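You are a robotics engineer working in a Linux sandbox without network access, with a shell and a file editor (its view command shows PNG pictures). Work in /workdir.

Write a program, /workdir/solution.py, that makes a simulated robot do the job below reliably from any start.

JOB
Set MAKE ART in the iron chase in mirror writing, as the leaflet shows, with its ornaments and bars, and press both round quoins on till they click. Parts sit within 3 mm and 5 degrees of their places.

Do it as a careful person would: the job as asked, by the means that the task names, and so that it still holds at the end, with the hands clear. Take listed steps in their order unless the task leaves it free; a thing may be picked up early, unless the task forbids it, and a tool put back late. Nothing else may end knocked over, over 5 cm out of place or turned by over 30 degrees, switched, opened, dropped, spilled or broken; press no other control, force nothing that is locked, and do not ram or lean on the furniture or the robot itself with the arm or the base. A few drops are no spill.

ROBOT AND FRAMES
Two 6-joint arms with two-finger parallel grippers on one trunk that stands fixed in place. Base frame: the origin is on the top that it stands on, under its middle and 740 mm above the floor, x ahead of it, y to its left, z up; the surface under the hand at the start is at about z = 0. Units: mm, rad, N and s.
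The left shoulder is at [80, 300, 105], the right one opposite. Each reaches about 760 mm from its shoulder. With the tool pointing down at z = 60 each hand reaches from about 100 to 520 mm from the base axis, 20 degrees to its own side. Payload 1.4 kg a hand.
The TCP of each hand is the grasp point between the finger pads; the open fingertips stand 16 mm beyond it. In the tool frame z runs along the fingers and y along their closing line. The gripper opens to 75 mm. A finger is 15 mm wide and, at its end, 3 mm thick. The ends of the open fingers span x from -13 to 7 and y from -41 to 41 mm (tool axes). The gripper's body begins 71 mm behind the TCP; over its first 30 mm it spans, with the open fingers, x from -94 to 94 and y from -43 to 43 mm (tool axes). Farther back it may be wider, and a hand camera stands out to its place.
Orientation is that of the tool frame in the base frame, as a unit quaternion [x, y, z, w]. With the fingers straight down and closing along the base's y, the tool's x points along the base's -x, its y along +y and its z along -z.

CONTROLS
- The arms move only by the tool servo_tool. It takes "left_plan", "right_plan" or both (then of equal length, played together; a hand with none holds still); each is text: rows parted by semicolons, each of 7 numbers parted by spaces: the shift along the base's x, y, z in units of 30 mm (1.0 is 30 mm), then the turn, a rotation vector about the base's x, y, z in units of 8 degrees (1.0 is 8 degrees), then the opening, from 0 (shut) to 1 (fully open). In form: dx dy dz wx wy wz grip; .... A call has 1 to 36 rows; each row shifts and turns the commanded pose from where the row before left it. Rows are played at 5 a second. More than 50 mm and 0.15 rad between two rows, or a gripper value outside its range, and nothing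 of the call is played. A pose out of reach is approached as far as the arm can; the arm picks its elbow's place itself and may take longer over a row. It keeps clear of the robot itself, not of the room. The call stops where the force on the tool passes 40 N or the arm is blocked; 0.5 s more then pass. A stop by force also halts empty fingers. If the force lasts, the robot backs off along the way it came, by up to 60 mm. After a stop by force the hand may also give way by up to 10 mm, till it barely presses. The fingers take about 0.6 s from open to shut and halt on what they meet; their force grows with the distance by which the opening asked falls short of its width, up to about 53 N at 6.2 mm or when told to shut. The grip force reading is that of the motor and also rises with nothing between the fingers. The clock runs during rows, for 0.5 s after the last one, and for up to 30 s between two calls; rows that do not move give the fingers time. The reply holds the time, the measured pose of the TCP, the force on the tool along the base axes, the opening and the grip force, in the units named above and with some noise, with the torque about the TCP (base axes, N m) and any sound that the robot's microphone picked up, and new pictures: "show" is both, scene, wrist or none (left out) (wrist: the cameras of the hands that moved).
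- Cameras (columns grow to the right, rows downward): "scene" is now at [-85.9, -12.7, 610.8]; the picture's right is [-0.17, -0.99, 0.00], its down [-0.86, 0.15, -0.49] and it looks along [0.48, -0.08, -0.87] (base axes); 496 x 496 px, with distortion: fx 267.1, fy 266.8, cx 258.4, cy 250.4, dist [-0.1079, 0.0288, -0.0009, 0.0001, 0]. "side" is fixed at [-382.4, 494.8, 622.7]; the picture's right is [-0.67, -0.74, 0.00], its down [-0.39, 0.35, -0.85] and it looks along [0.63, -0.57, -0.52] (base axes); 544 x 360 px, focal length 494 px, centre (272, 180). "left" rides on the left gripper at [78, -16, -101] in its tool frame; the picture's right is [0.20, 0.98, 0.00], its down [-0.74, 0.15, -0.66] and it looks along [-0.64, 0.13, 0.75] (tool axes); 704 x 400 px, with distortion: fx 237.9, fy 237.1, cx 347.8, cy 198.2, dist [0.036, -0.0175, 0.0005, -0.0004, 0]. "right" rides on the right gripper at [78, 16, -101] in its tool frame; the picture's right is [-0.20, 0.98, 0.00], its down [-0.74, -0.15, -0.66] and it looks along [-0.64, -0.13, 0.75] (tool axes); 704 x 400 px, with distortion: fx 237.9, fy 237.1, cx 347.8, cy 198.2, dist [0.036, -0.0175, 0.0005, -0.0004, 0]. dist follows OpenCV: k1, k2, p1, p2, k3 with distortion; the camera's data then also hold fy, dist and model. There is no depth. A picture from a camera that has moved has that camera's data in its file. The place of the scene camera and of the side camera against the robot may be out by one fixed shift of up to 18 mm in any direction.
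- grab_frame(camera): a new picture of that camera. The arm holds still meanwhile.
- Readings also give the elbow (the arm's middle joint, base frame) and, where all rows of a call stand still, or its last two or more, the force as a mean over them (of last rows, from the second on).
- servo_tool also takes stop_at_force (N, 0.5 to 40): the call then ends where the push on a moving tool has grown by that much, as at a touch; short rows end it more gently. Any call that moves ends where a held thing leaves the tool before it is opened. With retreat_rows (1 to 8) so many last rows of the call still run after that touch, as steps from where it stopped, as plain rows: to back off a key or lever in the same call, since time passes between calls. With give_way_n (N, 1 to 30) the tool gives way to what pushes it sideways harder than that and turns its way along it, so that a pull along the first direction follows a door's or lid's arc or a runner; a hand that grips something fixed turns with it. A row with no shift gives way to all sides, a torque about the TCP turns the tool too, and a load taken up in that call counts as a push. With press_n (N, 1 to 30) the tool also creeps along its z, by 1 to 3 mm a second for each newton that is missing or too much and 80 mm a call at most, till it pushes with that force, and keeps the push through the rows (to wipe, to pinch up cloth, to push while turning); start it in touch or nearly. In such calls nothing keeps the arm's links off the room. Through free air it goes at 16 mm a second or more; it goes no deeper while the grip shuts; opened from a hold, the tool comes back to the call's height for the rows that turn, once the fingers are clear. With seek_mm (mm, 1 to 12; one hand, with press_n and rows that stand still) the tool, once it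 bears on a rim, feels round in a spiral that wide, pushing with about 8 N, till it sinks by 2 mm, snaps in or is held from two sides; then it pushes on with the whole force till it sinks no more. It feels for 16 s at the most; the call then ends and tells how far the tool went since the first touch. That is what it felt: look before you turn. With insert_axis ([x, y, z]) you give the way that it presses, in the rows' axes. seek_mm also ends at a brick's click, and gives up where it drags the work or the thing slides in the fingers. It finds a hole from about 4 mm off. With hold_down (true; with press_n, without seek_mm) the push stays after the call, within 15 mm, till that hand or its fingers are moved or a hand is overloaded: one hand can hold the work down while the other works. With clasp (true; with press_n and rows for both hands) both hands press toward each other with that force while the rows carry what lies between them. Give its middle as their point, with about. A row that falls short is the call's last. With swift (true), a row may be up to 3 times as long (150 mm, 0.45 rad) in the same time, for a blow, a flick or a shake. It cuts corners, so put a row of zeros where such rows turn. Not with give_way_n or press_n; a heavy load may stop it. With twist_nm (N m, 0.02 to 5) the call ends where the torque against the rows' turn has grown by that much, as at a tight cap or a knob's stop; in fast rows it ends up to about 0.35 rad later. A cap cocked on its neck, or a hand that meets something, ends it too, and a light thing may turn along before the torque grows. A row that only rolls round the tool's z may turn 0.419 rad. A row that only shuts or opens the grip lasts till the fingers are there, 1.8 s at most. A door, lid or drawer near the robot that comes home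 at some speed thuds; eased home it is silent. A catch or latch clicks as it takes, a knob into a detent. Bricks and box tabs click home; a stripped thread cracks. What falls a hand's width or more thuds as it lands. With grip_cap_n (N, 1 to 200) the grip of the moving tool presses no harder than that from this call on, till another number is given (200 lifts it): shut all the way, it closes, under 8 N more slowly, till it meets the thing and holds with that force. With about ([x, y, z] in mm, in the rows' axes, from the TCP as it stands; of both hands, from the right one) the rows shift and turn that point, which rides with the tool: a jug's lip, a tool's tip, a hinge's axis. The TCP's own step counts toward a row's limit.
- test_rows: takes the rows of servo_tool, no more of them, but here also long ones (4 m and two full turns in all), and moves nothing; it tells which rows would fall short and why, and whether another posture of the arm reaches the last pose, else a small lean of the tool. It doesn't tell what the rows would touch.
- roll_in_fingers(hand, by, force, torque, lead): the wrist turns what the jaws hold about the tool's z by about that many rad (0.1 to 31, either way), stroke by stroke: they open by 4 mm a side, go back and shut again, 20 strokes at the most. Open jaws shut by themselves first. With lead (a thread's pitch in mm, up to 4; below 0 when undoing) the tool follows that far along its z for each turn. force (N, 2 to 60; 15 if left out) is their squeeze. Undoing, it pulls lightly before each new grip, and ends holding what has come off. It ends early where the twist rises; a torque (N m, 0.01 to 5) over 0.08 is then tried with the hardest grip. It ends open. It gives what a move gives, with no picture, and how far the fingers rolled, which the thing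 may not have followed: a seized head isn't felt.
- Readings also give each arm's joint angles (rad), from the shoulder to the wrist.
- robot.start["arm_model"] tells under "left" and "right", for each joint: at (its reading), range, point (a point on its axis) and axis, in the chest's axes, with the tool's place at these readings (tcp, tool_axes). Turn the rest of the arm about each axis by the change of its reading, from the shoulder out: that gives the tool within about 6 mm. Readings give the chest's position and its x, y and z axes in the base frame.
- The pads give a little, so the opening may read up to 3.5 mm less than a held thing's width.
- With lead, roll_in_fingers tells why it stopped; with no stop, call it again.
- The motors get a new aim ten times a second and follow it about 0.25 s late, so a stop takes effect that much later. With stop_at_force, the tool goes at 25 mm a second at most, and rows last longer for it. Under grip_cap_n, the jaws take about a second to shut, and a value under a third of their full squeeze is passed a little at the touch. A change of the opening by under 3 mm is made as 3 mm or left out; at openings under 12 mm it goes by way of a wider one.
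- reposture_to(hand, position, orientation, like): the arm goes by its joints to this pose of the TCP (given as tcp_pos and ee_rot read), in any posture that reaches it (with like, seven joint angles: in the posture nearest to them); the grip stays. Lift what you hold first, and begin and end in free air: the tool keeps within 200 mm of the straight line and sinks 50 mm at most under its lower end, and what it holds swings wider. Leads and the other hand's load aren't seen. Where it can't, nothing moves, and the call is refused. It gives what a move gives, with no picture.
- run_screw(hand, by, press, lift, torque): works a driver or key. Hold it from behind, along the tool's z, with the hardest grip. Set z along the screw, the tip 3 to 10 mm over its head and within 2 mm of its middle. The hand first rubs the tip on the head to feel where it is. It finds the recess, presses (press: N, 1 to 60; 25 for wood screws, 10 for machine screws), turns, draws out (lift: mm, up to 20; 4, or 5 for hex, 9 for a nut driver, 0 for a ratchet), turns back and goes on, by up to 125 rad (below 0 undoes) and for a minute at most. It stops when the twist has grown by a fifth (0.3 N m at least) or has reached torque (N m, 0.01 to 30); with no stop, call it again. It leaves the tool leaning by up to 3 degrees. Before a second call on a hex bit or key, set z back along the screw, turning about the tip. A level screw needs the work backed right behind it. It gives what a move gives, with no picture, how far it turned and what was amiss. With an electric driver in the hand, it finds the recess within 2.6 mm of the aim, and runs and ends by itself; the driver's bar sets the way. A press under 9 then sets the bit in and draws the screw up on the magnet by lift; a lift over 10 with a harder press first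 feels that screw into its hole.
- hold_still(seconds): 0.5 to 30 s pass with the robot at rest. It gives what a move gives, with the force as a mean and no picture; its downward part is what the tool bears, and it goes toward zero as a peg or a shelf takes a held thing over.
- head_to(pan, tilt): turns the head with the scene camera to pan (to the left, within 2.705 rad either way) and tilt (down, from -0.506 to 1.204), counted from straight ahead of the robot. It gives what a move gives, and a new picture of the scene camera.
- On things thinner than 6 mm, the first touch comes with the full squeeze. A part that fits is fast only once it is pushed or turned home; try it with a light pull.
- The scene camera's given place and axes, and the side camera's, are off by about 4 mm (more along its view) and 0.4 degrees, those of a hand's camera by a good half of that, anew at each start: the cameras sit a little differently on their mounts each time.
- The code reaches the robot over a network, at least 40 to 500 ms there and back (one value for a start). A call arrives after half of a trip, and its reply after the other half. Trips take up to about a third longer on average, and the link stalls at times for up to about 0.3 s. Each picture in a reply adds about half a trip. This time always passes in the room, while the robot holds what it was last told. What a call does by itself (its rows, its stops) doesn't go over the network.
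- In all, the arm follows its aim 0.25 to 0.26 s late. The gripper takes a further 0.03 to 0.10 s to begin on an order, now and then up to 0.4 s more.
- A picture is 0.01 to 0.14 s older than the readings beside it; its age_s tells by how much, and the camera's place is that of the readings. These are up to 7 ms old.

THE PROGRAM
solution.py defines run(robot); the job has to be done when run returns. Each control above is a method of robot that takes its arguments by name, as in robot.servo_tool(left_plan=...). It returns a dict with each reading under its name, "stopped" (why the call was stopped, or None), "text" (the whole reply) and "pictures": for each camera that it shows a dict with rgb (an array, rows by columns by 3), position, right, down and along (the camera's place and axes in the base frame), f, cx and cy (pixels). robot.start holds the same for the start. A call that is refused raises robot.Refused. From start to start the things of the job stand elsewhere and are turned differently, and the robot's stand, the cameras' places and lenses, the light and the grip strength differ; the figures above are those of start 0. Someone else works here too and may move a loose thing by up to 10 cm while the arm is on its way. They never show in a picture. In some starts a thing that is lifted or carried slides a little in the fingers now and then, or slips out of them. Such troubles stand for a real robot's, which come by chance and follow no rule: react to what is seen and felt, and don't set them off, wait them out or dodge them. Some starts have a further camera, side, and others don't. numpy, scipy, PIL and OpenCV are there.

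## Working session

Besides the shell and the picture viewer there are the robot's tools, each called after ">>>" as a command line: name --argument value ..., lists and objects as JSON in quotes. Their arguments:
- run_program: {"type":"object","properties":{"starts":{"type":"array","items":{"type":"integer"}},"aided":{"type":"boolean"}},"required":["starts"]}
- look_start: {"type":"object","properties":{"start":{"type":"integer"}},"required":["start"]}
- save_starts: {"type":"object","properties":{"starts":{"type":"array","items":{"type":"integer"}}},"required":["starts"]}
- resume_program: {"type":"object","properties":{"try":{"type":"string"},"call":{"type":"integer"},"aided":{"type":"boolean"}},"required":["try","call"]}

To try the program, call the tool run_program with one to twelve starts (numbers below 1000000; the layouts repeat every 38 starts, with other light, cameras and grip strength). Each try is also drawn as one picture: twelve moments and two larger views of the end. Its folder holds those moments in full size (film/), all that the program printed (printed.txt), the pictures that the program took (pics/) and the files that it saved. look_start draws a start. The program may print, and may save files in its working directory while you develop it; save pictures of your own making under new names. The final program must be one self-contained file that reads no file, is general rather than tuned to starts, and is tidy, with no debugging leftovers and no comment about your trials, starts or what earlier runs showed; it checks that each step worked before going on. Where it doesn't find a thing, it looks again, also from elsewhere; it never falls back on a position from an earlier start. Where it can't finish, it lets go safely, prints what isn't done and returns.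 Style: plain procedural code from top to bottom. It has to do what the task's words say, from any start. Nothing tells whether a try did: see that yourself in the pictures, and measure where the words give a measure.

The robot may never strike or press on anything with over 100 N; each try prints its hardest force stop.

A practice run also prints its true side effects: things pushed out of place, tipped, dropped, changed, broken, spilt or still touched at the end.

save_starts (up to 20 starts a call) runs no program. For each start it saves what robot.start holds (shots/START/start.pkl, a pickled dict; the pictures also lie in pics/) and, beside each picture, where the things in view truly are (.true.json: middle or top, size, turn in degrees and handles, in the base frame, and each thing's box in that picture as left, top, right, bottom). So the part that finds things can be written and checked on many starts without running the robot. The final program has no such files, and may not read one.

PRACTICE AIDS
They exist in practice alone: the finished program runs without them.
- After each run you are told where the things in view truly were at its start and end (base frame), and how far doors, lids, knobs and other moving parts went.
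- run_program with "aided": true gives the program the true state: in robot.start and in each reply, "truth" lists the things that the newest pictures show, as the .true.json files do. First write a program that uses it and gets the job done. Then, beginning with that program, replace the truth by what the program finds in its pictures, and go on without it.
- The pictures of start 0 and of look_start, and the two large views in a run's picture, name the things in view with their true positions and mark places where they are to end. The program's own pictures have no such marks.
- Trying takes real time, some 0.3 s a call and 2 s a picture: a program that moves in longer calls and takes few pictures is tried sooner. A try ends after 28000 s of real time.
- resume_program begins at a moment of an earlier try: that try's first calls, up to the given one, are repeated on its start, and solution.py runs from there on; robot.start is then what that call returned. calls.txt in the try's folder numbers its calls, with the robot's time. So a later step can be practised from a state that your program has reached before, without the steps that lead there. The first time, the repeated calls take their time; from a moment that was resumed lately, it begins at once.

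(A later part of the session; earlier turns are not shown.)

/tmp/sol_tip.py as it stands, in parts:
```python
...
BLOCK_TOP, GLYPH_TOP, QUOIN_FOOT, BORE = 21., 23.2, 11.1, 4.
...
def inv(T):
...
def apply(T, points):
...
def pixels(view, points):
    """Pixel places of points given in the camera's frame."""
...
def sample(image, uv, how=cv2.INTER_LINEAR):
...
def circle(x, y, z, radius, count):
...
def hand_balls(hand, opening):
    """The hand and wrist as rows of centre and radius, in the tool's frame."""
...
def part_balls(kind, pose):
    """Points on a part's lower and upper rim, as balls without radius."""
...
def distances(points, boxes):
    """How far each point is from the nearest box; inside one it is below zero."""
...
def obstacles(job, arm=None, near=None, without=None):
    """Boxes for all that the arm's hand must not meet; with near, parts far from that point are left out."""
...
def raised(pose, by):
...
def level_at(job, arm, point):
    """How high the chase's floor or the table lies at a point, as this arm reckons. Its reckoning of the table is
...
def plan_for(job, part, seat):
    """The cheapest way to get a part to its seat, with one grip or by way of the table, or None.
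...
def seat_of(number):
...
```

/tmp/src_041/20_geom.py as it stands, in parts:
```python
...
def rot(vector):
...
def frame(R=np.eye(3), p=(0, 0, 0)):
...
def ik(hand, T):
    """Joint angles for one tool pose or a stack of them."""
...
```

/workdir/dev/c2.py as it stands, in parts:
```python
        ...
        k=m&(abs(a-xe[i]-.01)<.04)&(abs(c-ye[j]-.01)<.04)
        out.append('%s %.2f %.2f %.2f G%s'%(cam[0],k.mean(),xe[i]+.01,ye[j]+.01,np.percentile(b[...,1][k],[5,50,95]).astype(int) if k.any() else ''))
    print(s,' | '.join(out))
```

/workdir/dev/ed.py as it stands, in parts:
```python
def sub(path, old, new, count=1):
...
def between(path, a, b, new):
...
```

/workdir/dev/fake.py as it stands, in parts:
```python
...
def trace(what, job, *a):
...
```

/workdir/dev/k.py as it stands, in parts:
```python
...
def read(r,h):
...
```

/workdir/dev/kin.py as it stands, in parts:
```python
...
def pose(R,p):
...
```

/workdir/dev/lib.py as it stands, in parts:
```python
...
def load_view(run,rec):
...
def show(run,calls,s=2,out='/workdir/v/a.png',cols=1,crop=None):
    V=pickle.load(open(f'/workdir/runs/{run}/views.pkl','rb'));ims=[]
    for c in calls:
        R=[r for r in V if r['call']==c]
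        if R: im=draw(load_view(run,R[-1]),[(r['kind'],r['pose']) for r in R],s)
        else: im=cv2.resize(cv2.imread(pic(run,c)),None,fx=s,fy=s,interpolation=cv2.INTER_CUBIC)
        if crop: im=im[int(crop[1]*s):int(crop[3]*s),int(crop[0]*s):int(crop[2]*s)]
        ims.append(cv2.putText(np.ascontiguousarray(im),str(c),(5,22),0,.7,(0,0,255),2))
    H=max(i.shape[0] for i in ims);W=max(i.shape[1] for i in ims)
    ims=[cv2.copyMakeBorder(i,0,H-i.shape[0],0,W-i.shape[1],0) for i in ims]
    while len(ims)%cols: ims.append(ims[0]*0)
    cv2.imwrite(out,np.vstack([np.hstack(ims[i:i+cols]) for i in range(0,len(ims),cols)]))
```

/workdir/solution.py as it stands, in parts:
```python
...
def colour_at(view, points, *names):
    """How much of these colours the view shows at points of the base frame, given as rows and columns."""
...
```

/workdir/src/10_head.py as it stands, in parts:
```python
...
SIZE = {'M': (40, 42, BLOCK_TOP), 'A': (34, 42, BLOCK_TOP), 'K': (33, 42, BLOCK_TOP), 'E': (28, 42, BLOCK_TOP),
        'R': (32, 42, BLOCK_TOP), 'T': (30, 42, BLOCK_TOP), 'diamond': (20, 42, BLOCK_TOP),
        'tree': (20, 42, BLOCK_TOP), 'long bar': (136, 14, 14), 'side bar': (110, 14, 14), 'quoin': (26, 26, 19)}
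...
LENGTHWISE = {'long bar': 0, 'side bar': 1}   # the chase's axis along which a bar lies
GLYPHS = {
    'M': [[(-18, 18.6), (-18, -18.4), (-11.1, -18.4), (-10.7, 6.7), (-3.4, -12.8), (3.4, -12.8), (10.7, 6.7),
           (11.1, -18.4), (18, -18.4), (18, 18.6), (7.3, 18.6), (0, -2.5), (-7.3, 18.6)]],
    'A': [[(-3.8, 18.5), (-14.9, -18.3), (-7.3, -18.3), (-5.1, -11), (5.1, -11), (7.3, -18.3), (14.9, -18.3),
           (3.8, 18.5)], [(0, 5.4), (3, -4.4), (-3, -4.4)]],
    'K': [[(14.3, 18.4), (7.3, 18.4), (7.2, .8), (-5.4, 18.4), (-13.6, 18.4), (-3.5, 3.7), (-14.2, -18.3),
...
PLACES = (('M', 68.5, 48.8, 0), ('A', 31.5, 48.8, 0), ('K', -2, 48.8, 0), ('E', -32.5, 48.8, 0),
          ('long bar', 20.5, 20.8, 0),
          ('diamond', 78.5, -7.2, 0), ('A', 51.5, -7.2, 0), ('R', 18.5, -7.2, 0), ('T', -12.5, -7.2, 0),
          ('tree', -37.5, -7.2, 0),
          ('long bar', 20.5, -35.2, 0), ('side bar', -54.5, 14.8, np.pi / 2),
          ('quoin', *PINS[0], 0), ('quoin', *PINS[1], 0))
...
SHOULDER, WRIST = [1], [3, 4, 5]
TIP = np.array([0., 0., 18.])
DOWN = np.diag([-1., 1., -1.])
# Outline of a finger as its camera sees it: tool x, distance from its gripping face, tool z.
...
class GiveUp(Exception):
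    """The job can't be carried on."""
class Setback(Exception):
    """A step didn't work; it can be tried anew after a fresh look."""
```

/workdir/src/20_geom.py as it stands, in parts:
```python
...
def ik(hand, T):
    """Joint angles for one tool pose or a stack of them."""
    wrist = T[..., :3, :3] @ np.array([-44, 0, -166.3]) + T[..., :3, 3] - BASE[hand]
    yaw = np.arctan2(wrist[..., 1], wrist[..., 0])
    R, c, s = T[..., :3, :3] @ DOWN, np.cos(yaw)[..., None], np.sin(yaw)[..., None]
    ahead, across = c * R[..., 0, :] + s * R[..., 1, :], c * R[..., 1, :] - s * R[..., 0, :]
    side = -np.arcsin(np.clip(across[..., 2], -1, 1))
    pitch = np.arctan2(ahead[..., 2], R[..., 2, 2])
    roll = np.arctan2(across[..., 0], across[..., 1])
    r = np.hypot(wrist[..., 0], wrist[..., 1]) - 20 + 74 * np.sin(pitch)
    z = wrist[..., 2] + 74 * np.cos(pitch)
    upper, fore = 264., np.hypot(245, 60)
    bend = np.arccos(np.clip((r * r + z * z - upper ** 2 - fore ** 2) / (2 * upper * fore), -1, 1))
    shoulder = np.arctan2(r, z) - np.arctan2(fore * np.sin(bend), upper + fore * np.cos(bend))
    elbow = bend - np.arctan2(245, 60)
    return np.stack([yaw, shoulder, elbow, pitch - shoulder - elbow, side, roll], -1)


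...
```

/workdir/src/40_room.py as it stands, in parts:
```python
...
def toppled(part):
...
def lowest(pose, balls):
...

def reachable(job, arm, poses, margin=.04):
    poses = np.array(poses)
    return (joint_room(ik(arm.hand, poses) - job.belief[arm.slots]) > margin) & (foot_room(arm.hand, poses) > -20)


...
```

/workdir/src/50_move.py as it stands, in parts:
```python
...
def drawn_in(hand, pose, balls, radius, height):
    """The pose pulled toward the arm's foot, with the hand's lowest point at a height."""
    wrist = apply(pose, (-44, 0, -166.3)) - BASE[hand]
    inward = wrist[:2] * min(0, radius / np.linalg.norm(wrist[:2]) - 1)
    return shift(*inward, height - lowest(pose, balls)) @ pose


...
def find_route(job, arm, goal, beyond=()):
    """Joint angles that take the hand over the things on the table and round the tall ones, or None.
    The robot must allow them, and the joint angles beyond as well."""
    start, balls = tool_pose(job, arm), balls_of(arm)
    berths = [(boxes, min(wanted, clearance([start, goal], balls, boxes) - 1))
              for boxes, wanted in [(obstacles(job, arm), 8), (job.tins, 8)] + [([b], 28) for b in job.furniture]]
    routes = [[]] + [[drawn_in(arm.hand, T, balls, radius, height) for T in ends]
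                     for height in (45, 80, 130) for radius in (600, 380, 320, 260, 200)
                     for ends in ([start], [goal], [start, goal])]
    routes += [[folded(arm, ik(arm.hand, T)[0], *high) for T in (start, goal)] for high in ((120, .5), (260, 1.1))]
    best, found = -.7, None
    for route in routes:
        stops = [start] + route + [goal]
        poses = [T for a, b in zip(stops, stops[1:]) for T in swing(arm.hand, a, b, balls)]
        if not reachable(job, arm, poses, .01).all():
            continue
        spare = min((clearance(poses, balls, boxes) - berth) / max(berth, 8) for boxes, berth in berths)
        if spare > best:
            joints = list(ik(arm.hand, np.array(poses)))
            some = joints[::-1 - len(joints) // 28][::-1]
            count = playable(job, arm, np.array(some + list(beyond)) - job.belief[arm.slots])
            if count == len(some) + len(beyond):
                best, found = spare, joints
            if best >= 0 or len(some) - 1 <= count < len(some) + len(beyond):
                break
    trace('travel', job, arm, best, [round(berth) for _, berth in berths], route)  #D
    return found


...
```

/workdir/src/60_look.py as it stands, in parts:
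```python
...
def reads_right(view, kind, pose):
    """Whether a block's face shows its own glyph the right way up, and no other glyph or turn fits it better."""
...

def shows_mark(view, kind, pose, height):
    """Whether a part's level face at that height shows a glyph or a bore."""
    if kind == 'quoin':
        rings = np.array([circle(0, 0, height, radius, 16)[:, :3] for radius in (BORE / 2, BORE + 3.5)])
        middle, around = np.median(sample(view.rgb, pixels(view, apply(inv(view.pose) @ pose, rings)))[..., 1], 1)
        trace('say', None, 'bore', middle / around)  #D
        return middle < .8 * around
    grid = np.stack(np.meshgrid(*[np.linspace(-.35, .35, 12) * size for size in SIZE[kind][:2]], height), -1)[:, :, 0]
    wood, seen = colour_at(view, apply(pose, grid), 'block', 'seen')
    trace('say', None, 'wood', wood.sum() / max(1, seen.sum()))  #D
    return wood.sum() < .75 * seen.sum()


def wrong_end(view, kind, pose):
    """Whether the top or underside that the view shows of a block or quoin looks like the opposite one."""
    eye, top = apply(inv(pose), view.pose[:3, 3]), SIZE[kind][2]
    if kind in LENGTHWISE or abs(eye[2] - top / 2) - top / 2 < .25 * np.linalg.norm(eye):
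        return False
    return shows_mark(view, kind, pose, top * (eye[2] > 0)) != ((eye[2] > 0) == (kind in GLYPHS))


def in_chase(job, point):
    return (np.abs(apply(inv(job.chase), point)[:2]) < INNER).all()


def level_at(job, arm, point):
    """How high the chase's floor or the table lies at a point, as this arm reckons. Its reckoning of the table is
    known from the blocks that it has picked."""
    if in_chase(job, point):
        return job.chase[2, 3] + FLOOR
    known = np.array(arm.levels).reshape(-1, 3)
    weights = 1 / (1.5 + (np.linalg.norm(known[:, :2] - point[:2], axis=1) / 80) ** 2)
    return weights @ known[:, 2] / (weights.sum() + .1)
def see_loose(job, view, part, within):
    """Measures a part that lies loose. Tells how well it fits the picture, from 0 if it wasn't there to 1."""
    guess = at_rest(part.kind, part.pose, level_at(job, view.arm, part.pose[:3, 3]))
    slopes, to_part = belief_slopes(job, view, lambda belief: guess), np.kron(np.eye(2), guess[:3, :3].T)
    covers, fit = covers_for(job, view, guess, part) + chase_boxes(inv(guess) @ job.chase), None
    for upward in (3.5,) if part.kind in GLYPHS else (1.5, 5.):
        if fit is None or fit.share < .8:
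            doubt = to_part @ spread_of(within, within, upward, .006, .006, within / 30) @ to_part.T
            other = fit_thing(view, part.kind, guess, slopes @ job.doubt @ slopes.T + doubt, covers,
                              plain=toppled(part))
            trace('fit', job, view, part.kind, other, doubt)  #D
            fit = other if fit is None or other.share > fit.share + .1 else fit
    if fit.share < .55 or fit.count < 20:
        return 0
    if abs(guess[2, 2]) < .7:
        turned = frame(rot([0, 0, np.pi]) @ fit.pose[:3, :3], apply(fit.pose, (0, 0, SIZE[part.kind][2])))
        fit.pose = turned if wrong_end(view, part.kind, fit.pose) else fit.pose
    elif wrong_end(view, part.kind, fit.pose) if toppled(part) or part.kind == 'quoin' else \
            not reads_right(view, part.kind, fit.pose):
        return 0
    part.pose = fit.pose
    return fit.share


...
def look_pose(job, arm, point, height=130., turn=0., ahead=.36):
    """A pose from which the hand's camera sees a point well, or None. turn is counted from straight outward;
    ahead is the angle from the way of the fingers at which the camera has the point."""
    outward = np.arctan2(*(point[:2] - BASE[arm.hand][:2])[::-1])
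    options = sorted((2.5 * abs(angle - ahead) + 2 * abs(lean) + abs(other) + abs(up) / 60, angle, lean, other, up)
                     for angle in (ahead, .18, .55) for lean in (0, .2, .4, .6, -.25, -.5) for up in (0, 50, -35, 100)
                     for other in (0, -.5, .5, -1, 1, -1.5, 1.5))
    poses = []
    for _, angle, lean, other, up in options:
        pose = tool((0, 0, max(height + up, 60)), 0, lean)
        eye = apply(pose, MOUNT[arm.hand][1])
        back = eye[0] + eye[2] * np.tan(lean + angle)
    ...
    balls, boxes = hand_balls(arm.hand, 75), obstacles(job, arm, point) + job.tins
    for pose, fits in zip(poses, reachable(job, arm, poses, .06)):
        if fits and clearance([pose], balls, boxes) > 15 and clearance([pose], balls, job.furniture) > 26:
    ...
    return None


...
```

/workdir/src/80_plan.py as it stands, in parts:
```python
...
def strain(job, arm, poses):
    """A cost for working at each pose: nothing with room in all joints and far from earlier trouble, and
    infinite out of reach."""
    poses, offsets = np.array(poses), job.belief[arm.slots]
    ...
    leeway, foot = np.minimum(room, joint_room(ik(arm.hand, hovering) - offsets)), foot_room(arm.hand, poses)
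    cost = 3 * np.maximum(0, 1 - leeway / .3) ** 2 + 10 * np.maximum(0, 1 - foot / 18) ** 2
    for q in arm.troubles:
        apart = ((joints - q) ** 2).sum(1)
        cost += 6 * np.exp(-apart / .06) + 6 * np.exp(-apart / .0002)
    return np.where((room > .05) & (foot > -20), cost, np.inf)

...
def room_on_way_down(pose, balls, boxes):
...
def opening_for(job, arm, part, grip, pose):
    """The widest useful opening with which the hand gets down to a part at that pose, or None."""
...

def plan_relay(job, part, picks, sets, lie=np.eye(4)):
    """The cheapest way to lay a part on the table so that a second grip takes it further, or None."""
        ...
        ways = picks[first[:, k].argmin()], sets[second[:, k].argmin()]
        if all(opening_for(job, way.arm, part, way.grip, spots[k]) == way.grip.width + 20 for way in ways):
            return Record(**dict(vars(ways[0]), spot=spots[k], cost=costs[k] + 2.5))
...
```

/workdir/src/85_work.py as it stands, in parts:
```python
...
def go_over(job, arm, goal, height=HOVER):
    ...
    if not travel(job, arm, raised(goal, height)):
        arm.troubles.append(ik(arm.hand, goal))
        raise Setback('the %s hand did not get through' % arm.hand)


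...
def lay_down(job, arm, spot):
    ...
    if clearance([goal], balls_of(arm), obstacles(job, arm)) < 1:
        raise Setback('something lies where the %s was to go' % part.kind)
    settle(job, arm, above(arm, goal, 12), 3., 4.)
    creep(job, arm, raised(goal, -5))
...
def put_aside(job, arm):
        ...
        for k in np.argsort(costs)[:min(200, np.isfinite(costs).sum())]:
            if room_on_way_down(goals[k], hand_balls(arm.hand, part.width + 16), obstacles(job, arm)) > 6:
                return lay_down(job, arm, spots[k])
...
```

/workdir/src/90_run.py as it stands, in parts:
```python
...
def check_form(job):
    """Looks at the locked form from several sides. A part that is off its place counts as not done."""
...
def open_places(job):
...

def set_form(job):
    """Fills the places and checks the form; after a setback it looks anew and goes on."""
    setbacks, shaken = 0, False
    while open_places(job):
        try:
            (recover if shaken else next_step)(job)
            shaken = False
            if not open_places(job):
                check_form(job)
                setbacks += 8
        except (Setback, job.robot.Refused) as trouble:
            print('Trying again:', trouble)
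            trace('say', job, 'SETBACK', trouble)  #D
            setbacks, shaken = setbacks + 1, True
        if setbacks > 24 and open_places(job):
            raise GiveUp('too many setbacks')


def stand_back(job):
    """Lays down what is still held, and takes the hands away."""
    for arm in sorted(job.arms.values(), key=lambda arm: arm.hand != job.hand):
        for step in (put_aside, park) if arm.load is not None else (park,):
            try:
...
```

```bash
cd /workdir && sed -n 743,792p runs/044_start3/trace.txt | cut -c1-230; cat > dev/u3.py <<'EOF'
exec(open('/workdir/dev/lib.py').read())
job=Record(**pickle.load(open('runs/044_start3/state_0323.pkl','rb')))
part=[p for p in job.parts if p.kind=='tree'][0]
print(part.pose)
plan=plan_for(job,part,seat_of(9))
arm=plan.arm
print(arm.hand,plan.spot,plan.grip.pose,plan.cost,plan.opening, 'level',level_at(job,arm,plan.spot[:3,3]))
for dz in (0,level_at(job,arm,plan.spot[:3,3])):
    goal=raised(plan.spot,dz)@plan.grip.pose
    balls=np.vstack([hand_balls(arm.hand,plan.grip.width),part_balls('tree',inv(plan.grip.pose))])
    for b in obstacles(job,arm,None,part):
        d=distances(apply(goal,balls[:,:3]),[b])-balls[:,3]
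        if d.min()<25: print(dz,d.min().round(1),balls[d.argmin()],inv(b[0])[:3,3],b[2])
EOF
python3 dev/u3.py
```

```text
[323 589s] STATE 9 tree
[323 589s]  travel left 2.01 [8, 8, 28, 28] 0
[323 589s]  travel left 1.78 [8, 8, 28, 28] 0
[324 592s]   send left [423.51 -12.84  58.  ] lag [ -4. -17.   3.  -3.   3.  -3.] F [0.59, -0.66, -0.89] open 62.0 0.0
[324 592s]  travel left 1.52 [8, 8, 28, 28] 0
[325 593s]   send left [425.83 -11.63  52.83] lag [ 1.  7. -6. 14. -5.  7.] F [-2.76, 3.06, -0.29] open 62.0 0.2
[326 594s]   send left [425.93 -11.63  52.83] lag [ 1.  6. -6. 12. -5.  7.] F [-2.35, 2.36, -0.4] open 62.0 0.1
[326 594s]  look #70 left
[326 594s]  fit tree share 0.85 81 d [ -1.28   0.66  -0.47 -17.    -0.4    0.59] sd [ 0.26  0.29  0.66 18.42  5.91  5.98] at [441.38 -11.56  11.28] -179.0
[326 594s] wood 0.31636557
[326 594s]  settle 0 2.19 12.56 False
[327 596s]   send left [422.9  -11.15  38.28] lag [ -7.   6.  22. -23.  15.   5.] F [0.37, 0.01, 1.81] open 62.0 0.0
[327 596s]  settle 1 0.95 -1.99 True
[327 596s]  settle 0 0.95 18.01 True
[328 598s]   send left [420.97  -9.82  18.55] lag [-4. 16.  9. -8.  5.  0.] F [-3.13, 3.41, 3.17] open 61.6 0.0
[328 598s]  settle 1 3.64 -1.93 True
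[329 600s]   send left [421.75 -10.39  18.72] lag [ -5.  14.  11. -23.   9.  -9.] F [-2.51, 3.47, 1.53] open 62.0 0.1
[329 600s]  settle 2 2.64 -1.72 True
[330 601s]   send left [424.38 -13.24  20.42] lag [-4. 13. 11. -9.  9. -9.] F [-0.31, 0.51, 1.85] open 62.0 0.0
[330 601s]  settle 3 1.61 0.16 True
[331 602s]   send left [424.39 -13.48  18.72] lag [-6. 10.  8. -2. 10. -7.] F [-0.89, 1.58, 1.43] open 41.0 50.8
[332 605s]   send left [425.53 -13.38  60.79] lag [ -5. -22.   1.  -3.   4.  -3.] F [0.14, -0.16, -2.43] open 41.0 50.7
[333 606s]   send left [425.33 -13.62  60.87] lag [ -6. -21.  -2.   0.   6.  -0.] F [0.44, -0.01, -1.62] open 41.0 50.5
[333 606s]  look #71 left
[333 606s]  fit tree share 0.85 50 d [ -2.46   0.03  -0.13  -0.58 -18.7    0.33] sd [ 0.25  0.34  1.06  9.65 14.06  6.93] at [442.51 -13.46  54.24] -179.08
[333 606s]  travel left 2.2 [8, 8, 28, 28] 0
[334 612s]   send left [424.99 -14.04  51.93] lag [-5.  9. -3.  3. 13. -5.] F [-1.55, 4.07, -0.19] open 41.0 50.5
[335 613s]   send left [425.   -14.14  51.93] lag [-5.  9. -3.  3. 11. -6.] F [-1.38, 4.0, 0.02] open 41.0 51.1
[335 613s]  look #72 left
[335 613s]  fit tree share 0.95 58 d [  0.86   0.02  -1.24  -0.23 -22.44   0.57] sd [ 0.18  0.39  1.08  9.91 10.84  6.9 ] at [429.97 -11.25  32.91] 30.0
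[335 613s]  fit quoin share 0.78 54 d [-0.97  0.    0.23  0.19 -0.65  0.2 ] sd [  1.54   0.23   1.44   6.24   6.46 133.37] at [ 507.88 -174.64    0.23] -63.68
[335 613s]  fit quoin share 0.96 66 d [-3.55 -0.05  2.87  0.17 -2.03  0.65] sd [  1.51   0.21   1.29   6.28   6.45 133.37] at [ 506.69 -172.35    2.87] -63.65
[335 613s] bore 0.99857414
[335 613s]  fit tree share 0.0 0 d [0. 0. 0. 0. 0. 0.] sd [  4.24   4.16   3.61   6.76   6.4  133.38] at [432.42 -12.2    0.  ] 30.0
[335 613s]  fit tree share 0.0 0 d [0. 0. 0. 0. 0. 0.] sd [  4.24   4.16   3.61   6.76   6.4  133.38] at [432.42 -12.2    0.  ] -150.0
[335 613s] SETBACK something lies where the tree was to go
[336 615s]   send left [425.22 -14.41  58.86] lag [ -6. -22.  -0.   4.   9.  -0.] F [1.0, -1.52, -1.74] open 41.0 50.7
[336 615s]  travel left 2.17 [8, 8, 28, 28] 0
[337 623s]   send left [421.51 -13.34  45.79] lag [ 1. 10.  9. -5. 23. 12.] F [-0.74, 0.65, 0.85] open 41.0 51.4
[338 624s]   send left [421.61 -13.34  45.79] lag [ 1. 11.  8. -3. 15. 14.] F [-0.35, -0.13, 0.6] open 41.0 50.6
[338 624s]  look #73 left
[338 624s]  fit tree share 0.86 51 d [-0.85 -0.02  0.66  0.48  7.9  -2.29] sd [ 0.19  0.33  1.11  9.65 11.52  7.48] at [437.15  -4.43  39.53] -150.97
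[338 624s]  settle 0 2.07 17.57 False
[339 625s]   send left [422.7  -13.56  27.83] lag [  1. -19.  14. -10.   9.   6.] F [1.59, -4.59, -0.03] open 41.0 51.3
[339 625s]  settle 1 0.73 -0.27 True
[340 628s]   send left [422.74 -12.55  18.07] lag [  0.  32.   6. -14.   7.   4.] F [-2.14, 2.15, 3.53] open 41.0 51.2
[341 630s]   send left [424.84 -14.49  17.32] lag [  1.  22.  18. -11.   4.   6.] F [-2.17, 2.16, 3.27] open 58.1 0.1
[342 632s]   send left [427.78 -15.44  54.57] lag [-3.  8.  4.  5.  2.  7.] F [-3.23, 5.62, -0.73] open 58.1 0.0
[343 634s]   send left [427.49 -15.3   55.81] lag [-3.  6. 10. -4.  3. -1.] F [-2.45, 4.71, -0.58] open 74.9 0.1
[343 634s] STATE 9 tree
[[  0.    -0.    -1.   440.91]
 [ -0.    -1.     0.   -10.9 ]
 [ -1.     0.    -0.    10.  ]
 [  0.     0.     0.     1.  ]]
left [[  0.86  -0.5    0.06 429.37]
 [  0.5    0.87   0.03 -10.37]
 [ -0.07   0.     1.     0.7 ]
 [  0.     0.     0.     1.  ]] [[ 0.74  0.    0.67 -9.05]
 [-0.   -1.   -0.    0.  ]
 [ 0.67 -0.   -0.74 17.58]
 [ 0.    0.    0.    1.  ]] 7.290527573858465 62 level 0.0
0 -0.7 [-92. -21. -54.   0.] [279.85 -68.89  -0.69] [55.  7. 14.]
0.0 -0.7 [-92. -21. -54.   0.] [279.85 -68.89  -0.69] [55.  7. 14.]
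```

```bash
cd /workdir && cat > dev/u4.py <<'EOF'
exec(open('/workdir/dev/lib.py').read())
def metric(view,pose,height):
    rings = np.array([circle(0, 0, height, radius, 16)[:, :3] for radius in (BORE / 2, BORE + 3)])
    uv=pixels(view, apply(inv(view.pose) @ pose, rings))
    if (uv<3).any() or (uv>np.array(view.rgb.shape[1::-1])-3).any(): return None
    m,a=np.log(sample(view.rgb, uv)[..., 1]+10)
    return np.median(m)-np.median(a), np.median(np.abs(m-a)), np.percentile(np.abs(m-np.median(a)),60)
up=[];dn=[]
for d in sorted(glob.glob('runs/035_*')+glob.glob('runs/03[89]_*')+glob.glob('runs/04[0-4]_*')):
    if not os.path.exists(d+'/views.pkl'): continue
    run=d[5:]
    V=[r for r in pickle.load(open(d+'/views.pkl','rb')) if r['kind']=='quoin' and r['share']>.55]
    seen=set()
    for r in V[::-1]:
        key=(r['call'],tuple((r['pose'][:2,3]/20).round()))
        if key in seen: continue
        seen.add(key)
        eye=apply(inv(r['pose']),r['cam'][:3,3]); top=19
        if abs(eye[2] - top / 2) - top / 2 < .25 * np.linalg.norm(eye): continue
        if r['pose'][2,3]>26: continue
        try: v=load_view(run,r)
        except Exception as e: continue
        m=metric(v,r['pose'],top*(eye[2]>0))
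        if m is None: continue
        p=np.rint(pixels(v,apply(inv(v.pose)@r['pose'],(0,0,top*(eye[2]>0))))).astype(int)
        crop=cv2.getRectSubPix(v.rgb,(60,60),tuple(map(float,p)))[:,:,::-1].astype(np.uint8)
        (up if eye[2]>0 else dn).append((m,run,r['call'],round(r['pose'][2,2],1),round(np.linalg.norm(eye)),crop))
print(len(up),len(dn))
pickle.dump((up,dn),open('/tmp/bore.pkl','wb'))
up.sort(key=lambda x:-x[0][1]); dn.sort(key=lambda x:x[0][1])
def sheet(L,n):
    ims=[]
    for x in L[:n]:
        im=cv2.resize(x[5],None,fx=2,fy=2); cv2.putText(im,'%.2f %.2f'%x[0][:2],(2,12),0,.42,(0,0,255),1); cv2.putText(im,'%s %s'%x[3:5],(2,114),0,.42,(0,0,255),1); ims.append(im)
    while len(ims)<n: ims.append(ims[0]*0)
    return np.vstack([np.hstack(ims[i:i+10]) for i in range(0,n,10)])
cv2.imwrite('v/a.png',np.vstack([sheet(up,40),sheet(dn,30)]))
print(np.percentile([x[0][1] for x in up],[50,80,90,95,99]))
EOF
python3 dev/u4.py
```

```text
438 8
[0.03 0.07 0.08 0.09 0.55]
```

View /workdir/v/a.png

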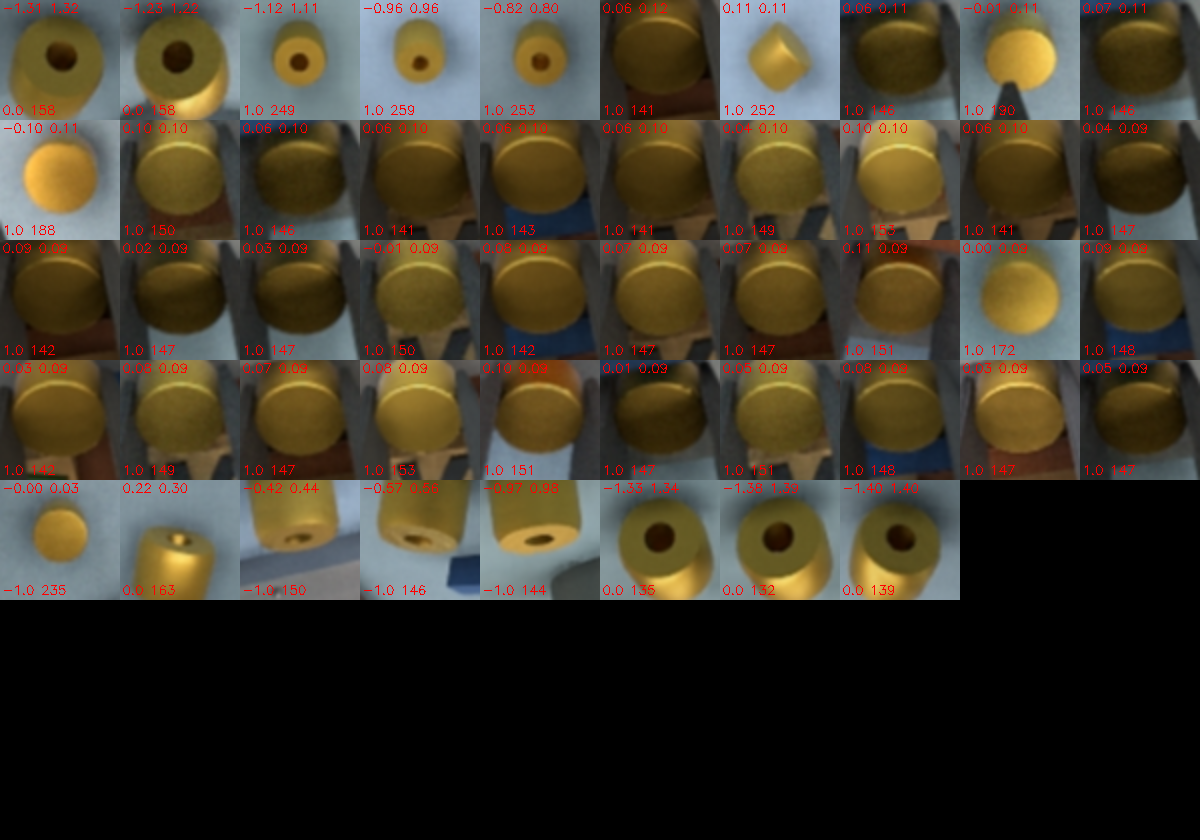

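```bash
cd /workdir && cat > /tmp/e.py <<'EOF'
exec(open('dev/ed.py').read())
between('src/60_look.py','def shows_mark(','def in_chase(','''def wrong_end(view, kind, pose):
    """Whether the top or underside that the view shows of a block or quoin looks like the opposite one.
    A block has its glyph on top, and a quoin has its bore below."""
    eye, (x, y, z) = apply(inv(pose), view.pose[:3, 3]), SIZE[kind]
    from_above, steps = eye[2] > 0, np.linspace(-.35, .35, 12)
    face = np.stack(np.meshgrid(x * steps, y * steps, z * from_above), -1)[:, :, 0]
    wood, seen = colour_at(view, apply(pose, face), 'block', 'seen')
    if kind in LENGTHWISE or seen.mean() < .6 or abs(eye[2] - z / 2) - z / 2 < .25 * np.linalg.norm(eye):
        return False
    if kind in GLYPHS:
        trace('say', None, 'wood', wood.sum() / seen.sum())  #D
        return (wood.sum() < .75 * seen.sum()) != from_above
    rings = np.array([circle(0, 0, z * from_above, radius, 16)[:, :3] for radius in (BORE / 2, BORE + 3)])
    inner, outer = np.log(sample(view.rgb, pixels(view, apply(inv(view.pose) @ pose, rings)))[..., 1] + 10)
    trace('say', None, 'bore', np.median(np.abs(inner - outer)))  #D
    return (np.median(np.abs(inner - outer)) > .2) == from_above


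''')
between('src/60_look.py',"    if abs(guess[2, 2]) < .7:\n        turned","    part.pose = fit.pose\n    return fit.share",'''    if part.kind in GLYPHS and not toppled(part):
        if not reads_right(view, part.kind, fit.pose):
            return 0
    elif wrong_end(view, part.kind, fit.pose):
        if abs(guess[2, 2]) > .7:
            return 0
        fit.pose = frame(rot([0, 0, np.pi]) @ fit.pose[:3, :3], apply(fit.pose, (0, 0, SIZE[part.kind][2])))
''')
# the wrist's housing
sub('src/10_head.py',"TIP = np.array([0., 0., 18.])\n","TIP, WRIST_AT = np.array([0., 0., 18.]), np.array([-44, 0, -166.3])   # in the tool's frame\n")
sub('src/20_geom.py',"T[..., :3, :3] @ np.array([-44, 0, -166.3])","T[..., :3, :3] @ WRIST_AT")
sub('src/50_move.py',"apply(pose, (-44, 0, -166.3))","apply(pose, WRIST_AT)")
sub('src/40_room.py',"def reachable(",'''def wrist_room(job, hand, poses):
    """How far the housing that stands out ahead of the wrist is from the leaflet and the wall, at each pose."""
    poses = np.array(poses)
    joints = ik(hand, poses)
    yaw, pitch = joints[:, 0], joints[:, 1:4].sum(1)
    ahead = np.c_[np.cos(yaw) * np.cos(pitch), np.sin(yaw) * np.cos(pitch), -np.sin(pitch)]
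    return distances(poses[:, :3, :3] @ WRIST_AT + poses[:, :3, 3] + 50 * ahead, job.furniture) - 55


def reachable(''')
sub('src/50_move.py',"""    routes = [[]] + [[drawn_in""","""    wrist_berth = min(22, wrist_room(job, arm.hand, [start, goal]).min() - 1)
    routes = [[]] + [[drawn_in""")
sub('src/50_move.py',"""for boxes, berth in berths)
        if spare > best:""","""for boxes, berth in berths)
        spare = min(spare, (wrist_room(job, arm.hand, poses).min() - wrist_berth) / 22)
        if spare > best:""")
sub('src/60_look.py',"""reachable(job, arm, poses, .06)):""","""reachable(job, arm, poses, .06) & (wrist_room(job, arm.hand, poses) > 20)):""")
sub('src/80_plan.py',"""    cost = 3 * np.maximum(0, 1 - leeway / .3) ** 2 + 10 * np.maximum(0, 1 - foot / 18) ** 2
""","""    wrist = wrist_room(job, arm.hand, poses)
    cost = sum(weight * np.maximum(0, 1 - share) ** 2
               for weight, share in ((3, leeway / .3), (10, foot / 18), (10, wrist / 40)))
""")
sub('src/80_plan.py',"np.where((room > .05) & (foot > -20), cost, np.inf)","np.where((room > .05) & (foot > -20) & (wrist > 8), cost, np.inf)")
sub('src/80_plan.py',"""nothing with room in all joints and far from earlier trouble, and
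    infinite out of reach.""","""nothing with room in all joints and all round and far from earlier
    trouble, and infinite out of reach.""")
sub('src/80_plan.py','def plan_relay(','''def roomy(job, arm, part, goal, width):
    """Whether the hand has ample room to lay a part down at a pose of the tool, and to open there."""
    balls = np.vstack([hand_balls(arm.hand, width + extra) for extra in (0, 20)])
    boxes = obstacles(job, arm, goal[:3, 3], part)
    return lowest(goal, balls[balls[:, 3] > 0]) > 6 and room_on_way_down(goal, balls, boxes) > 8


def plan_relay(''')
sub('src/80_plan.py',"if all(opening_for(job, way.arm, part, way.grip, spots[k]) == way.grip.width + 20 for way in ways):","if all(roomy(job, way.arm, part, spots[k] @ way.grip.pose, way.grip.width) for way in ways):")
sub('src/85_work.py',"if room_on_way_down(goals[k], hand_balls(arm.hand, part.width + 16), obstacles(job, arm)) > 6:","if roomy(job, arm, part, goals[k], part.width):")
sub('src/85_work.py',"""< 1:
        raise Setback('something lies where""","""< 1:
        arm.troubles.append(ik(arm.hand, goal))
        raise Setback('something lies where""")
between('src/90_run.py','def set_form(','def stand_back(','''def set_form(job):
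    """Fills the places and checks the form; after a setback it looks anew and goes on."""
    setbacks, shaken = 0, False
    for _ in range(10 * len(PLACES)):
        try:
            (recover if shaken else next_step)(job)
            shaken = False
            if not open_places(job):
                check_form(job)
                setbacks += 8
        except (Setback, job.robot.Refused) as trouble:
            print('Trying again:', trouble)
            trace('say', job, 'SETBACK', trouble)  #D
            setbacks, shaken = setbacks + 1, True
        if not open_places(job):
            return
        if setbacks > 24:
            break
    raise GiveUp('too many setbacks')


''')
EOF
python3 /tmp/e.py && ./build.sh final && awk 'length>120{print FILENAME": "FNR}' solution.py; python3 dev/u3.py; cat dev/fake.py | head -70; cat dev/t1.py
```

```text
[[  0.    -0.    -1.   440.91]
 [ -0.    -1.     0.   -10.9 ]
 [ -1.     0.    -0.    10.  ]
 [  0.     0.     0.     1.  ]]
left [[  0.86  -0.5    0.06 459.37]
 [  0.5    0.87   0.03 -10.37]
 [ -0.07   0.     1.     0.7 ]
 [  0.     0.     0.     1.  ]] [[ 0.74  0.    0.67 -9.05]
 [-0.   -1.   -0.    0.  ]
 [ 0.67 -0.   -0.74 17.58]
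 [ 0.    0.    0.    1.  ]] 7.347886385684326 62 level 0.0
0 11.1 [-74. -22. -87.  20.] [279.85 -68.89  -0.69] [55.  7. 14.]
0.0 11.1 [-74. -22. -87.  20.] [279.85 -68.89  -0.69] [55.  7. 14.]
exec(open('dev/c1.py').read())
LOG=[]
def trace(what, job, *a):
    if what=='say' and a[0] in ('SETBACK','CANNOT work at','BARRED'): LOG.append(' '.join(str(x) for x in a)[:70])
    if what=='say' and a[0]=='PLAN': LOG.append('%s:%s%.0f%s'%(a[1][:4],a[2][0],a[6],'' if a[7] is None else '>'))
    if what=='travel' and a[1]<0: LOG.append('(route %s %.2f)'%(a[0].hand[0],a[1]))
class Fake:
    class Refused(Exception): pass
    def __init__(s,st,leaf):
        s.start=st;s.q={h:read_joints(h,st) for h in HANDS};s.cmd=dict(s.q);s.open={h:75. for h in HANDS};s.leaf=leaf;s.least=(999,);s.calls=0;s.tests=0
    def rows(s,k):
        h=[h for h in HANDS if h+'_plan' in k][0];T=fk(h,s.cmd[h]);out=[]
        for r in k[h+'_plan'].split(';'):
            r=np.array(r.split(),float);T=frame(rot(np.radians(r[3:6]*8))@T[:3,:3],T[:3,3]+30*r[:3]);out.append((ik(h,T),T,r[6]*75))
        assert len(out)<=36
        return h,out
    def bad(s,h,T): return foot_room(h,T[None])[0]<-3 or clearance([T],hand_balls(h,0)[-30:],robot_boxes()[:9])<0
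    def test_rows(s,**k):
        h,out=s.rows(k);s.tests+=1
        for n,(q,T,o) in enumerate(out):
            if s.bad(h,T): return {'text':'would fall short: row %d'%(n+1)}
        return {'text':'ok'}
    def servo_tool(s,**k):
        h,out=s.rows(k);s.calls+=1;arm=s.job.arms[h];text=''
        for q,T,o in out:
            s.cmd[h]=q;back,forth=friction(arm,q);s.q[h]=np.clip(s.q[h],q-forth,q-back)
            s.open[h]=o if o>0 or s.width is None else s.width-1.5
            if s.pressing: continue
            P,pts,_=chain(h,s.q[h]);fore=np.linspace(pts[2],pts[3],6)
            c=min(clearance([P],hand_balls(h,s.open[h]),s.leaf),distances(fore,s.leaf).min()-30)
            s.least=min(s.least,(round(c,1),s.calls,h))
        T=fk(h,s.q[h])
        return {h+'_ee_rot':Rotation.from_matrix(T[:3,:3]).as_quat(),h+'_tcp_pos':T[:3,3],h+'_opening':s.open[h],'stopped':None,'text':'heard: click' if s.pressing else ''}
def sim(s,chase_shift=(0,0)):
    global look,see_chase,see_loose,see_seated,see_held,note_parts,bear,pick,let_go,search_table
    st=pickle.load(open(f'shots/{s}/start.pkl','rb'));LOG.clear()
    job=Record(robot=None,arms={h:new_arm(h,st) for h in HANDS},belief=np.zeros(21),doubt=np.diag(FIRST_DOUBT**2),parts=[],hand='left',bare=np.zeros(GROUND.shape[:2],bool),chase=np.eye(4),lost_at=None,chase_lost=False,clicked=False)
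    v=scene_view(job,st);assert find_leaflet(job,[v]);note_ground(job,v)
    leaf=[box(inv(job.furniture[0][0]),(-212,0,-5),(212,312,0)),job.furniture[1]]
    R=job.robot=Fake(st,leaf);R.job=job;R.width=None;R.pressing=False
    look=lambda job,arm:0
    see_chase=see_loose=see_seated=see_held=lambda *a:True
    note_parts=search_table=lambda *a:None
    def bear(job,arm,point,force):
        R.pressing=True;send(job,arm,[],still=1);R.pressing=False
    def pick(job,part,plan):
        R.width=plan.grip.width;PICK(job,part,plan)
    def let_go(job,arm,o):
        R.width=None;LET(job,arm,o)
    try:
        for arm in job.arms.values(): park(job,arm);LOG.append('rest %.1f'%arm.rest)
        LOG.append('least %s'%(R.least,))
        if MODE=='park': return
        job.chase=[true_pose(t) for t in A[s] if 'chase' in t['name']][0]
        for hand in HANDS: LOG.append('cal %d'%len(calibrate(job,hand)))
        job.parts=[new_part(NAMES[t['name']],true_pose(t)) for t in A[s] if t['name'] in NAMES]
        for p in job.parts:
            if not any(look_pose(job,a,p.pose[:3,3]) is not None for a in job.arms.values()): LOG.append('NOLOOK '+p.kind)
        job.bare=cv2.morphologyEx(job.bare.astype(np.uint8),cv2.MORPH_CLOSE,np.ones((15,15),np.uint8))>0
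        set_form(job);stand_back(job)
    except GiveUp as e: LOG.append('GIVEUP %s'%e)
    LOG.append('least %s calls %d tests %d'%(R.least,R.calls,R.tests))
    return job
PICK,LET,PLANP=pick,let_go,plan_push
def plan_push(job,part,axis,gap):
    r=PLANP(job,part,axis,gap)
    if r is None: LOG.append('NOPUSH(%d,%.0f)'%(axis,gap))
    elif r[2]<5: LOG.append('(back %.1f ax%d)'%(r[2],axis))
    return r
MODE=sys.argv[1]
exec(open('/workdir/dev/lib.py').read())
exec(open('/workdir/dev/tip.py').read().split('LOOSE =')[0])
job=Record(**pickle.load(open(sorted(glob.glob('runs/040_start32/state_*'))[0],'rb')),lost_kinds=set())
for kind in ('quoin','tree','M'):
    part=loose_parts(job,kind)[0]; keep=part.pose
    for turn in ((np.pi,0,0),(np.pi/2,0,0),(0,np.pi/2,0)):
        part.pose=levelled(keep)@grounded(kind,rot(turn)); part.relayed=False
        for n in range(4):
            t=time.time(); plan=plan_for(job,part,seat_of(0))
            if plan is None: print(kind,turn,'none'); break
            G=part.pose@plan.grip.pose; H=plan.spot@plan.grip.pose
            print(kind,part.pose[2,2].round(),'->',plan.spot[2,2].round(2),'cost %.1f'%plan.cost,plan.arm.hand,plan.grip.width,'c',apply(plan.grip.pose,(-1.5,0,8)),'at',G[:3,3].round(),H[:3,3].round(),'%.1fs'%(time.time()-t))
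            part.pose=at_rest(kind,plan.spot); part.relayed=True
            if not toppled(part): break
    part.pose=keep
```

```bash
cd /workdir && grep -n "def wrist_room\|def roomy\|def wrong_end\|wrist_berth\|10 \* len" solution.py && tail -n +70 dev/fake.py; cat dev/c1.py; ls shots | tr '\n' ' '; ls /tmp/bash_jobs.*/ | tail -3; ps aux | grep python | head
```

```text
568:def wrist_room(job, hand, poses):
822:    wrist_berth = min(22, wrist_room(job, arm.hand, [start, goal]).min() - 1)
834:        spare = min(spare, (wrist_room(job, arm.hand, poses).min() - wrist_berth) / 22)
1007:def wrong_end(view, kind, pose):
1584:def roomy(job, arm, part, goal, width):
2084:    for _ in range(10 * len(PLACES)):
MODE=sys.argv[1]
if __name__=='__main__' and MODE!='lib':
    for s in map(int,sys.argv[2:]):
        t0=time.time();sim(s);print(s,' '.join(LOG),'%.0fs'%(time.time()-t0),flush=True)
exec(open('dev/lib.py').read())
A=pickle.load(open('allt.pkl','rb'))
NAMES = {'letter %s block' % k.lower(): k for k in 'MAKERT'}
NAMES.update({'diamond ornament block': 'diamond', 'tree ornament block': 'tree', 'long spacing bar': 'long bar', 'side bar': 'side bar', 'round quoin': 'quoin'})
def true_pose(t): return flat(t['centre'][0], t['centre'][1], np.radians(t['yaw']))
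0 1 10 11 12 13 14 15 16 17 18 19 2 20 21 22 23 24 25 26 27 28 29 3 30 31 32 33 34 35 36 37 4 5 6 7 8 9 7b996c477868
c0be5f400ff3
agent    12519  0.0  0.0   4320  2652 ?        S    16:36   0:00 grep python
```

```bash
cd /workdir && sed -i 's/chase_lost=False,clicked=False)/chase_lost=False,clicked=False,lost_kinds=set())/' dev/fake.py && sed -i 's/distances(fore,s.leaf).min()-30)/distances(fore,s.leaf).min()-30,distances(pts[4:5]+50*_[4],s.leaf).min()-55)/' dev/fake.py && export OMP_NUM_THREADS=1 OPENBLAS_NUM_THREADS=1 && (timeout 570 python3 dev/fake.py full $(seq 0 18) > /tmp/f1.txt 2>&1 & timeout 570 python3 dev/fake.py full $(seq 19 37) > /tmp/f2.txt 2>&1; wait); cat /tmp/f1.txt /tmp/f2.txt | cut -c1-330
```

```text
0 rest 0.6 rest -0.6 least (np.float64(118.6), 2, 'right') cal 5 cal 5 M:r2 A:r1 K:l1 E:l0 long:r0 diam:l2 A:l2 R:r10> R:r0 T:l1 tree:l0 long:r2 side:r1 quoi:r0 quoi:r0 least (np.float64(26.4), 66, 'left') calls 394 tests 127 44s
1 rest 0.6 rest -0.6 least (np.float64(146.0), 2, 'right') cal 5 cal 5 M:l0 A:l0 K:l0 E:l0 long:l0 diam:l1 A:l2 R:l1 T:l0 tree:l0 long:l2 side:l2 quoi:l0 quoi:l1 least (np.float64(28.9), 259, 'left') calls 386 tests 114 48s
2 rest 0.6 rest -0.6 least (np.float64(157.1), 2, 'right') cal 5 cal 5 M:l4> M:r0 A:l2 K:l1 E:l4> E:l1 long:r0 diam:l2 A:l4 R:l4> R:r0 T:l1 tree:l0 long:l2 side:r2 quoi:r1 quoi:r1 least (np.float64(31.7), 174, 'left') calls 417 tests 127 48s
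3 rest 0.6 rest -0.6 least (np.float64(165.8), 2, 'right') cal 5 cal 5 M:l2 A:l0 K:l0 E:l0 long:l1 diam:l11> diam:l0 A:l1 R:l0 T:l0 tree:l2 long:r3 side:l3 quoi:r2 quoi:r1 least (np.float64(21.1), 98, 'left') calls 412 tests 134 45s
4 rest 0.6 rest -0.6 least (np.float64(23.8), 2, 'right') cal 5 cal 5 M:l3 A:l0 K:l0 E:l1 long:l0 diam:l0 A:l3 R:l0 T:l16> T:l0 tree:l2 long:l2 side:r3 quoi:r0 quoi:l0 least (np.float64(23.8), 2, 'right') calls 389 tests 85 57s
5 rest 0.6 rest -0.6 least (np.float64(123.3), 2, 'right') cal 5 cal 5 M:l0 A:l0 K:l0 E:l0 long:l0 diam:l0 A:l1 R:l0 T:l2 tree:l1 long:l2 side:l1 quoi:l0 (route l -0.70) CANNOT work at left [240.3  206.83  30.26] [-0.54 -0.43  0.98 -0.93  0 quoi:l3 least (np.float64(20.5), 108, 'left') calls 414 tests 165 42s
6 rest 0.6 rest -0.6 least (np.float64(158.5), 2, 'right') cal 5 cal 5 M:r0 A:r1 K:r0 E:l4> E:r0 long:r0 diam:l4> diam:r0 A:l3> A:r0 R:l5> R:r0 T:l4> T:r0 tree:l4> tree:r0 long:r2 side:r2 quoi:r0 quoi:r0 least (np.float64(55.0), 244, 'left') calls 468 tests 115 52s
7 rest 0.6 rest -0.6 least (np.float64(144.6), 2, 'right') cal 5 cal 5 M:r0 A:l4> A:r0 K:r3 E:l4> E:r1 long:r0 diam:l6> diam:r0 A:l4> A:r0 R:r0 T:l4 tree:r0 long:r2 side:r1 quoi:r0 quoi:r0 least (np.float64(19.7), 176, 'left') calls 426 tests 107 43s
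8 rest 0.6 rest -0.6 least (np.float64(159.0), 2, 'right') cal 5 cal 5 M:r0 A:r1 K:l4> K:r0 E:l4> E:r0 long:r0 diam:l4> diam:r0 A:r1 R:r0 T:r1 tree:l3> tree:r0 long:r2 side:r1 quoi:r0 quoi:r1 least (np.float64(36.3), 174, 'left') calls 432 tests 118 52s
9 rest 0.6 rest -0.6 least (np.float64(114.0), 2, 'right') cal 5 cal 5 M:r0 A:r2 K:l1 E:l1 long:r0 diam:l2 A:l1 R:l1 T:l1 tree:l0 long:r2 side:r2 quoi:r1 quoi:r1 least (np.float64(34.7), 88, 'left') calls 385 tests 87 40s
10 rest 0.6 rest -0.6 least (np.float64(126.5), 2, 'right') cal 5 cal 5 M:l4> M:r0 A:r0 K:l4> K:r0 E:r0 long:r0 diam:r0 A:l4> A:r0 R:r0 T:l3> T:r0 tree:l2 long:r2 side:r3 quoi:r0 quoi:r0 least (np.float64(44.9), 357, 'right') calls 455 tests 119 52s
19 rest 0.6 rest -0.6 least (np.float64(32.6), 1, 'left') cal 5 cal 5 M:r0 A:r0 K:r0 E:r2 long:r0 diam:r0 A:r1 R:r0 T:r1 tree:l4> tree:r0 long:r4 side:r3 quoi:r2 (route r -0.70) CANNOT work at right [ 313.01 -241.67   29.43] [ 0.08 -0.38  1.05 -1.2 quoi:r6 least (np.float64(32.6), 1, 'left') calls 400 tests 68 40s
20 rest 0.6 rest -0.9 least (np.float64(-51.2), 2, 'right') cal 5 cal 5 M:l1 A:l1 K:l0 E:r0 long:r0 diam:l1 A:l9> A:l0 R:l0 T:l0 tree:l0 long:r3 side:r1 quoi:r0 quoi:r20> BARRED 3 BARRED 3 quoi:r0 least (np.float64(-51.2), 2, 'right') calls 413 tests 310 92s
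21 rest 0.6 rest -0.6 least (np.float64(184.0), 2, 'right') cal 5 cal 5 M:l0 A:l0 K:l0 E:l4 long:l0 diam:l0 A:l0 R:l0 T:l0 tree:l0 long:l2 side:l1 quoi:l0 quoi:l2 least (np.float64(26.8), 196, 'left') calls 424 tests 267 45s
22 rest 0.6 rest -0.6 least (np.float64(161.3), 2, 'right') cal 5 cal 5 M:l2 A:r0 K:r1 E:l1 long:r0 diam:l1 A:l8> A:r0 R:l1 T:l1 tree:l0 long:r2 side:r1 quoi:r1 quoi:r1 least (np.float64(13.1), 175, 'left') calls 383 tests 92 40s
23 rest 0.6 rest -0.6 least (np.float64(136.4), 2, 'right') cal 5 cal 5 M:r0 A:r3 K:r0 E:r1 long:r0 diam:r0 A:l5> A:r0 R:r0 T:l2 tree:l1 long:r2 side:r1 quoi:r0 quoi:r1 least (np.float64(37.3), 380, 'right') calls 403 tests 90 42s
24 rest 0.6 rest -0.6 least (np.float64(148.6), 2, 'right') cal 5 cal 5 M:l4> M:r0 A:r1 K:r1 E:r2 long:r0 diam:l4> diam:r0 A:r1 R:l4> R:r0 T:r0 tree:r3> tree:r0 long:r4 side:r1 quoi:r0 quoi:r0 least (np.float64(62.3), 230, 'left') calls 430 tests 155 49s
25 rest 0.6 rest -0.6 least (np.float64(97.1), 2, 'right') cal 5 cal 5 M:l4> M:r0 A:l1 K:l0 E:l0 long:r0 diam:l1 A:l0 R:l0 T:l0 tree:l1 long:r2 side:r2 quoi:r1 quoi:r0 least (np.float64(31.0), 266, 'left') calls 389 tests 117 41s
26 rest 0.6 rest -0.6 least (np.float64(141.0), 2, 'right') cal 5 cal 5 M:r0 A:l2 K:l1 E:l1 long:r0 diam:r3 A:l1 R:r0 T:r0 tree:l1 long:l2 side:r2 quoi:r1 quoi:r0 least (np.float64(18.2), 17, 'right') calls 378 tests 86 40s
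27 rest 0.6 rest -0.6 least (np.float64(153.4), 2, 'right') cal 5 cal 5 M:l1 A:r1 K:l1 E:l1 long:r0 diam:r0 A:r1 R:r1 T:l2 tree:r0 long:r2 side:r1 quoi:r0 quoi:r0 least (np.float64(40.7), 223, 'left') calls 380 tests 221 46s
28 rest 0.6 rest -0.6 least (np.float64(152.5), 1, 'left') cal 5 cal 5 M:l1 A:l0 K:r0 E:l1 long:r0 diam:r7 A:l11> A:l0 R:r1 T:l1 tree:l2 long:r2 side:r2 quoi:r1 quoi:r2 least (np.float64(56.9), 18, 'left') calls 394 tests 106 43s
29 rest 0.6 rest -0.6 least (np.float64(112.8), 2, 'right') cal 5 cal 5 M:r0 A:r2 K:r0 E:l13> E:r1 long:r0 diam:r0 A:l2 R:l2 T:l1 tree:l0 long:r2 side:r1 quoi:r0 quoi:r0 least (np.float64(54.6), 136, 'right') calls 411 tests 111 47s
30 rest 0.6 rest -0.6 least (np.float64(141.6), 1, 'left') cal 5 cal 5 M:l4 A:l1 K:l0 E:l1 long:l0 diam:l0 A:l1 R:r6> R:l0 T:l0 tree:l0 long:r2 side:r5> side:l2 quoi:l2 quoi:r1 least (np.float64(37.2), 196, 'right') calls 410 tests 98 45s
```

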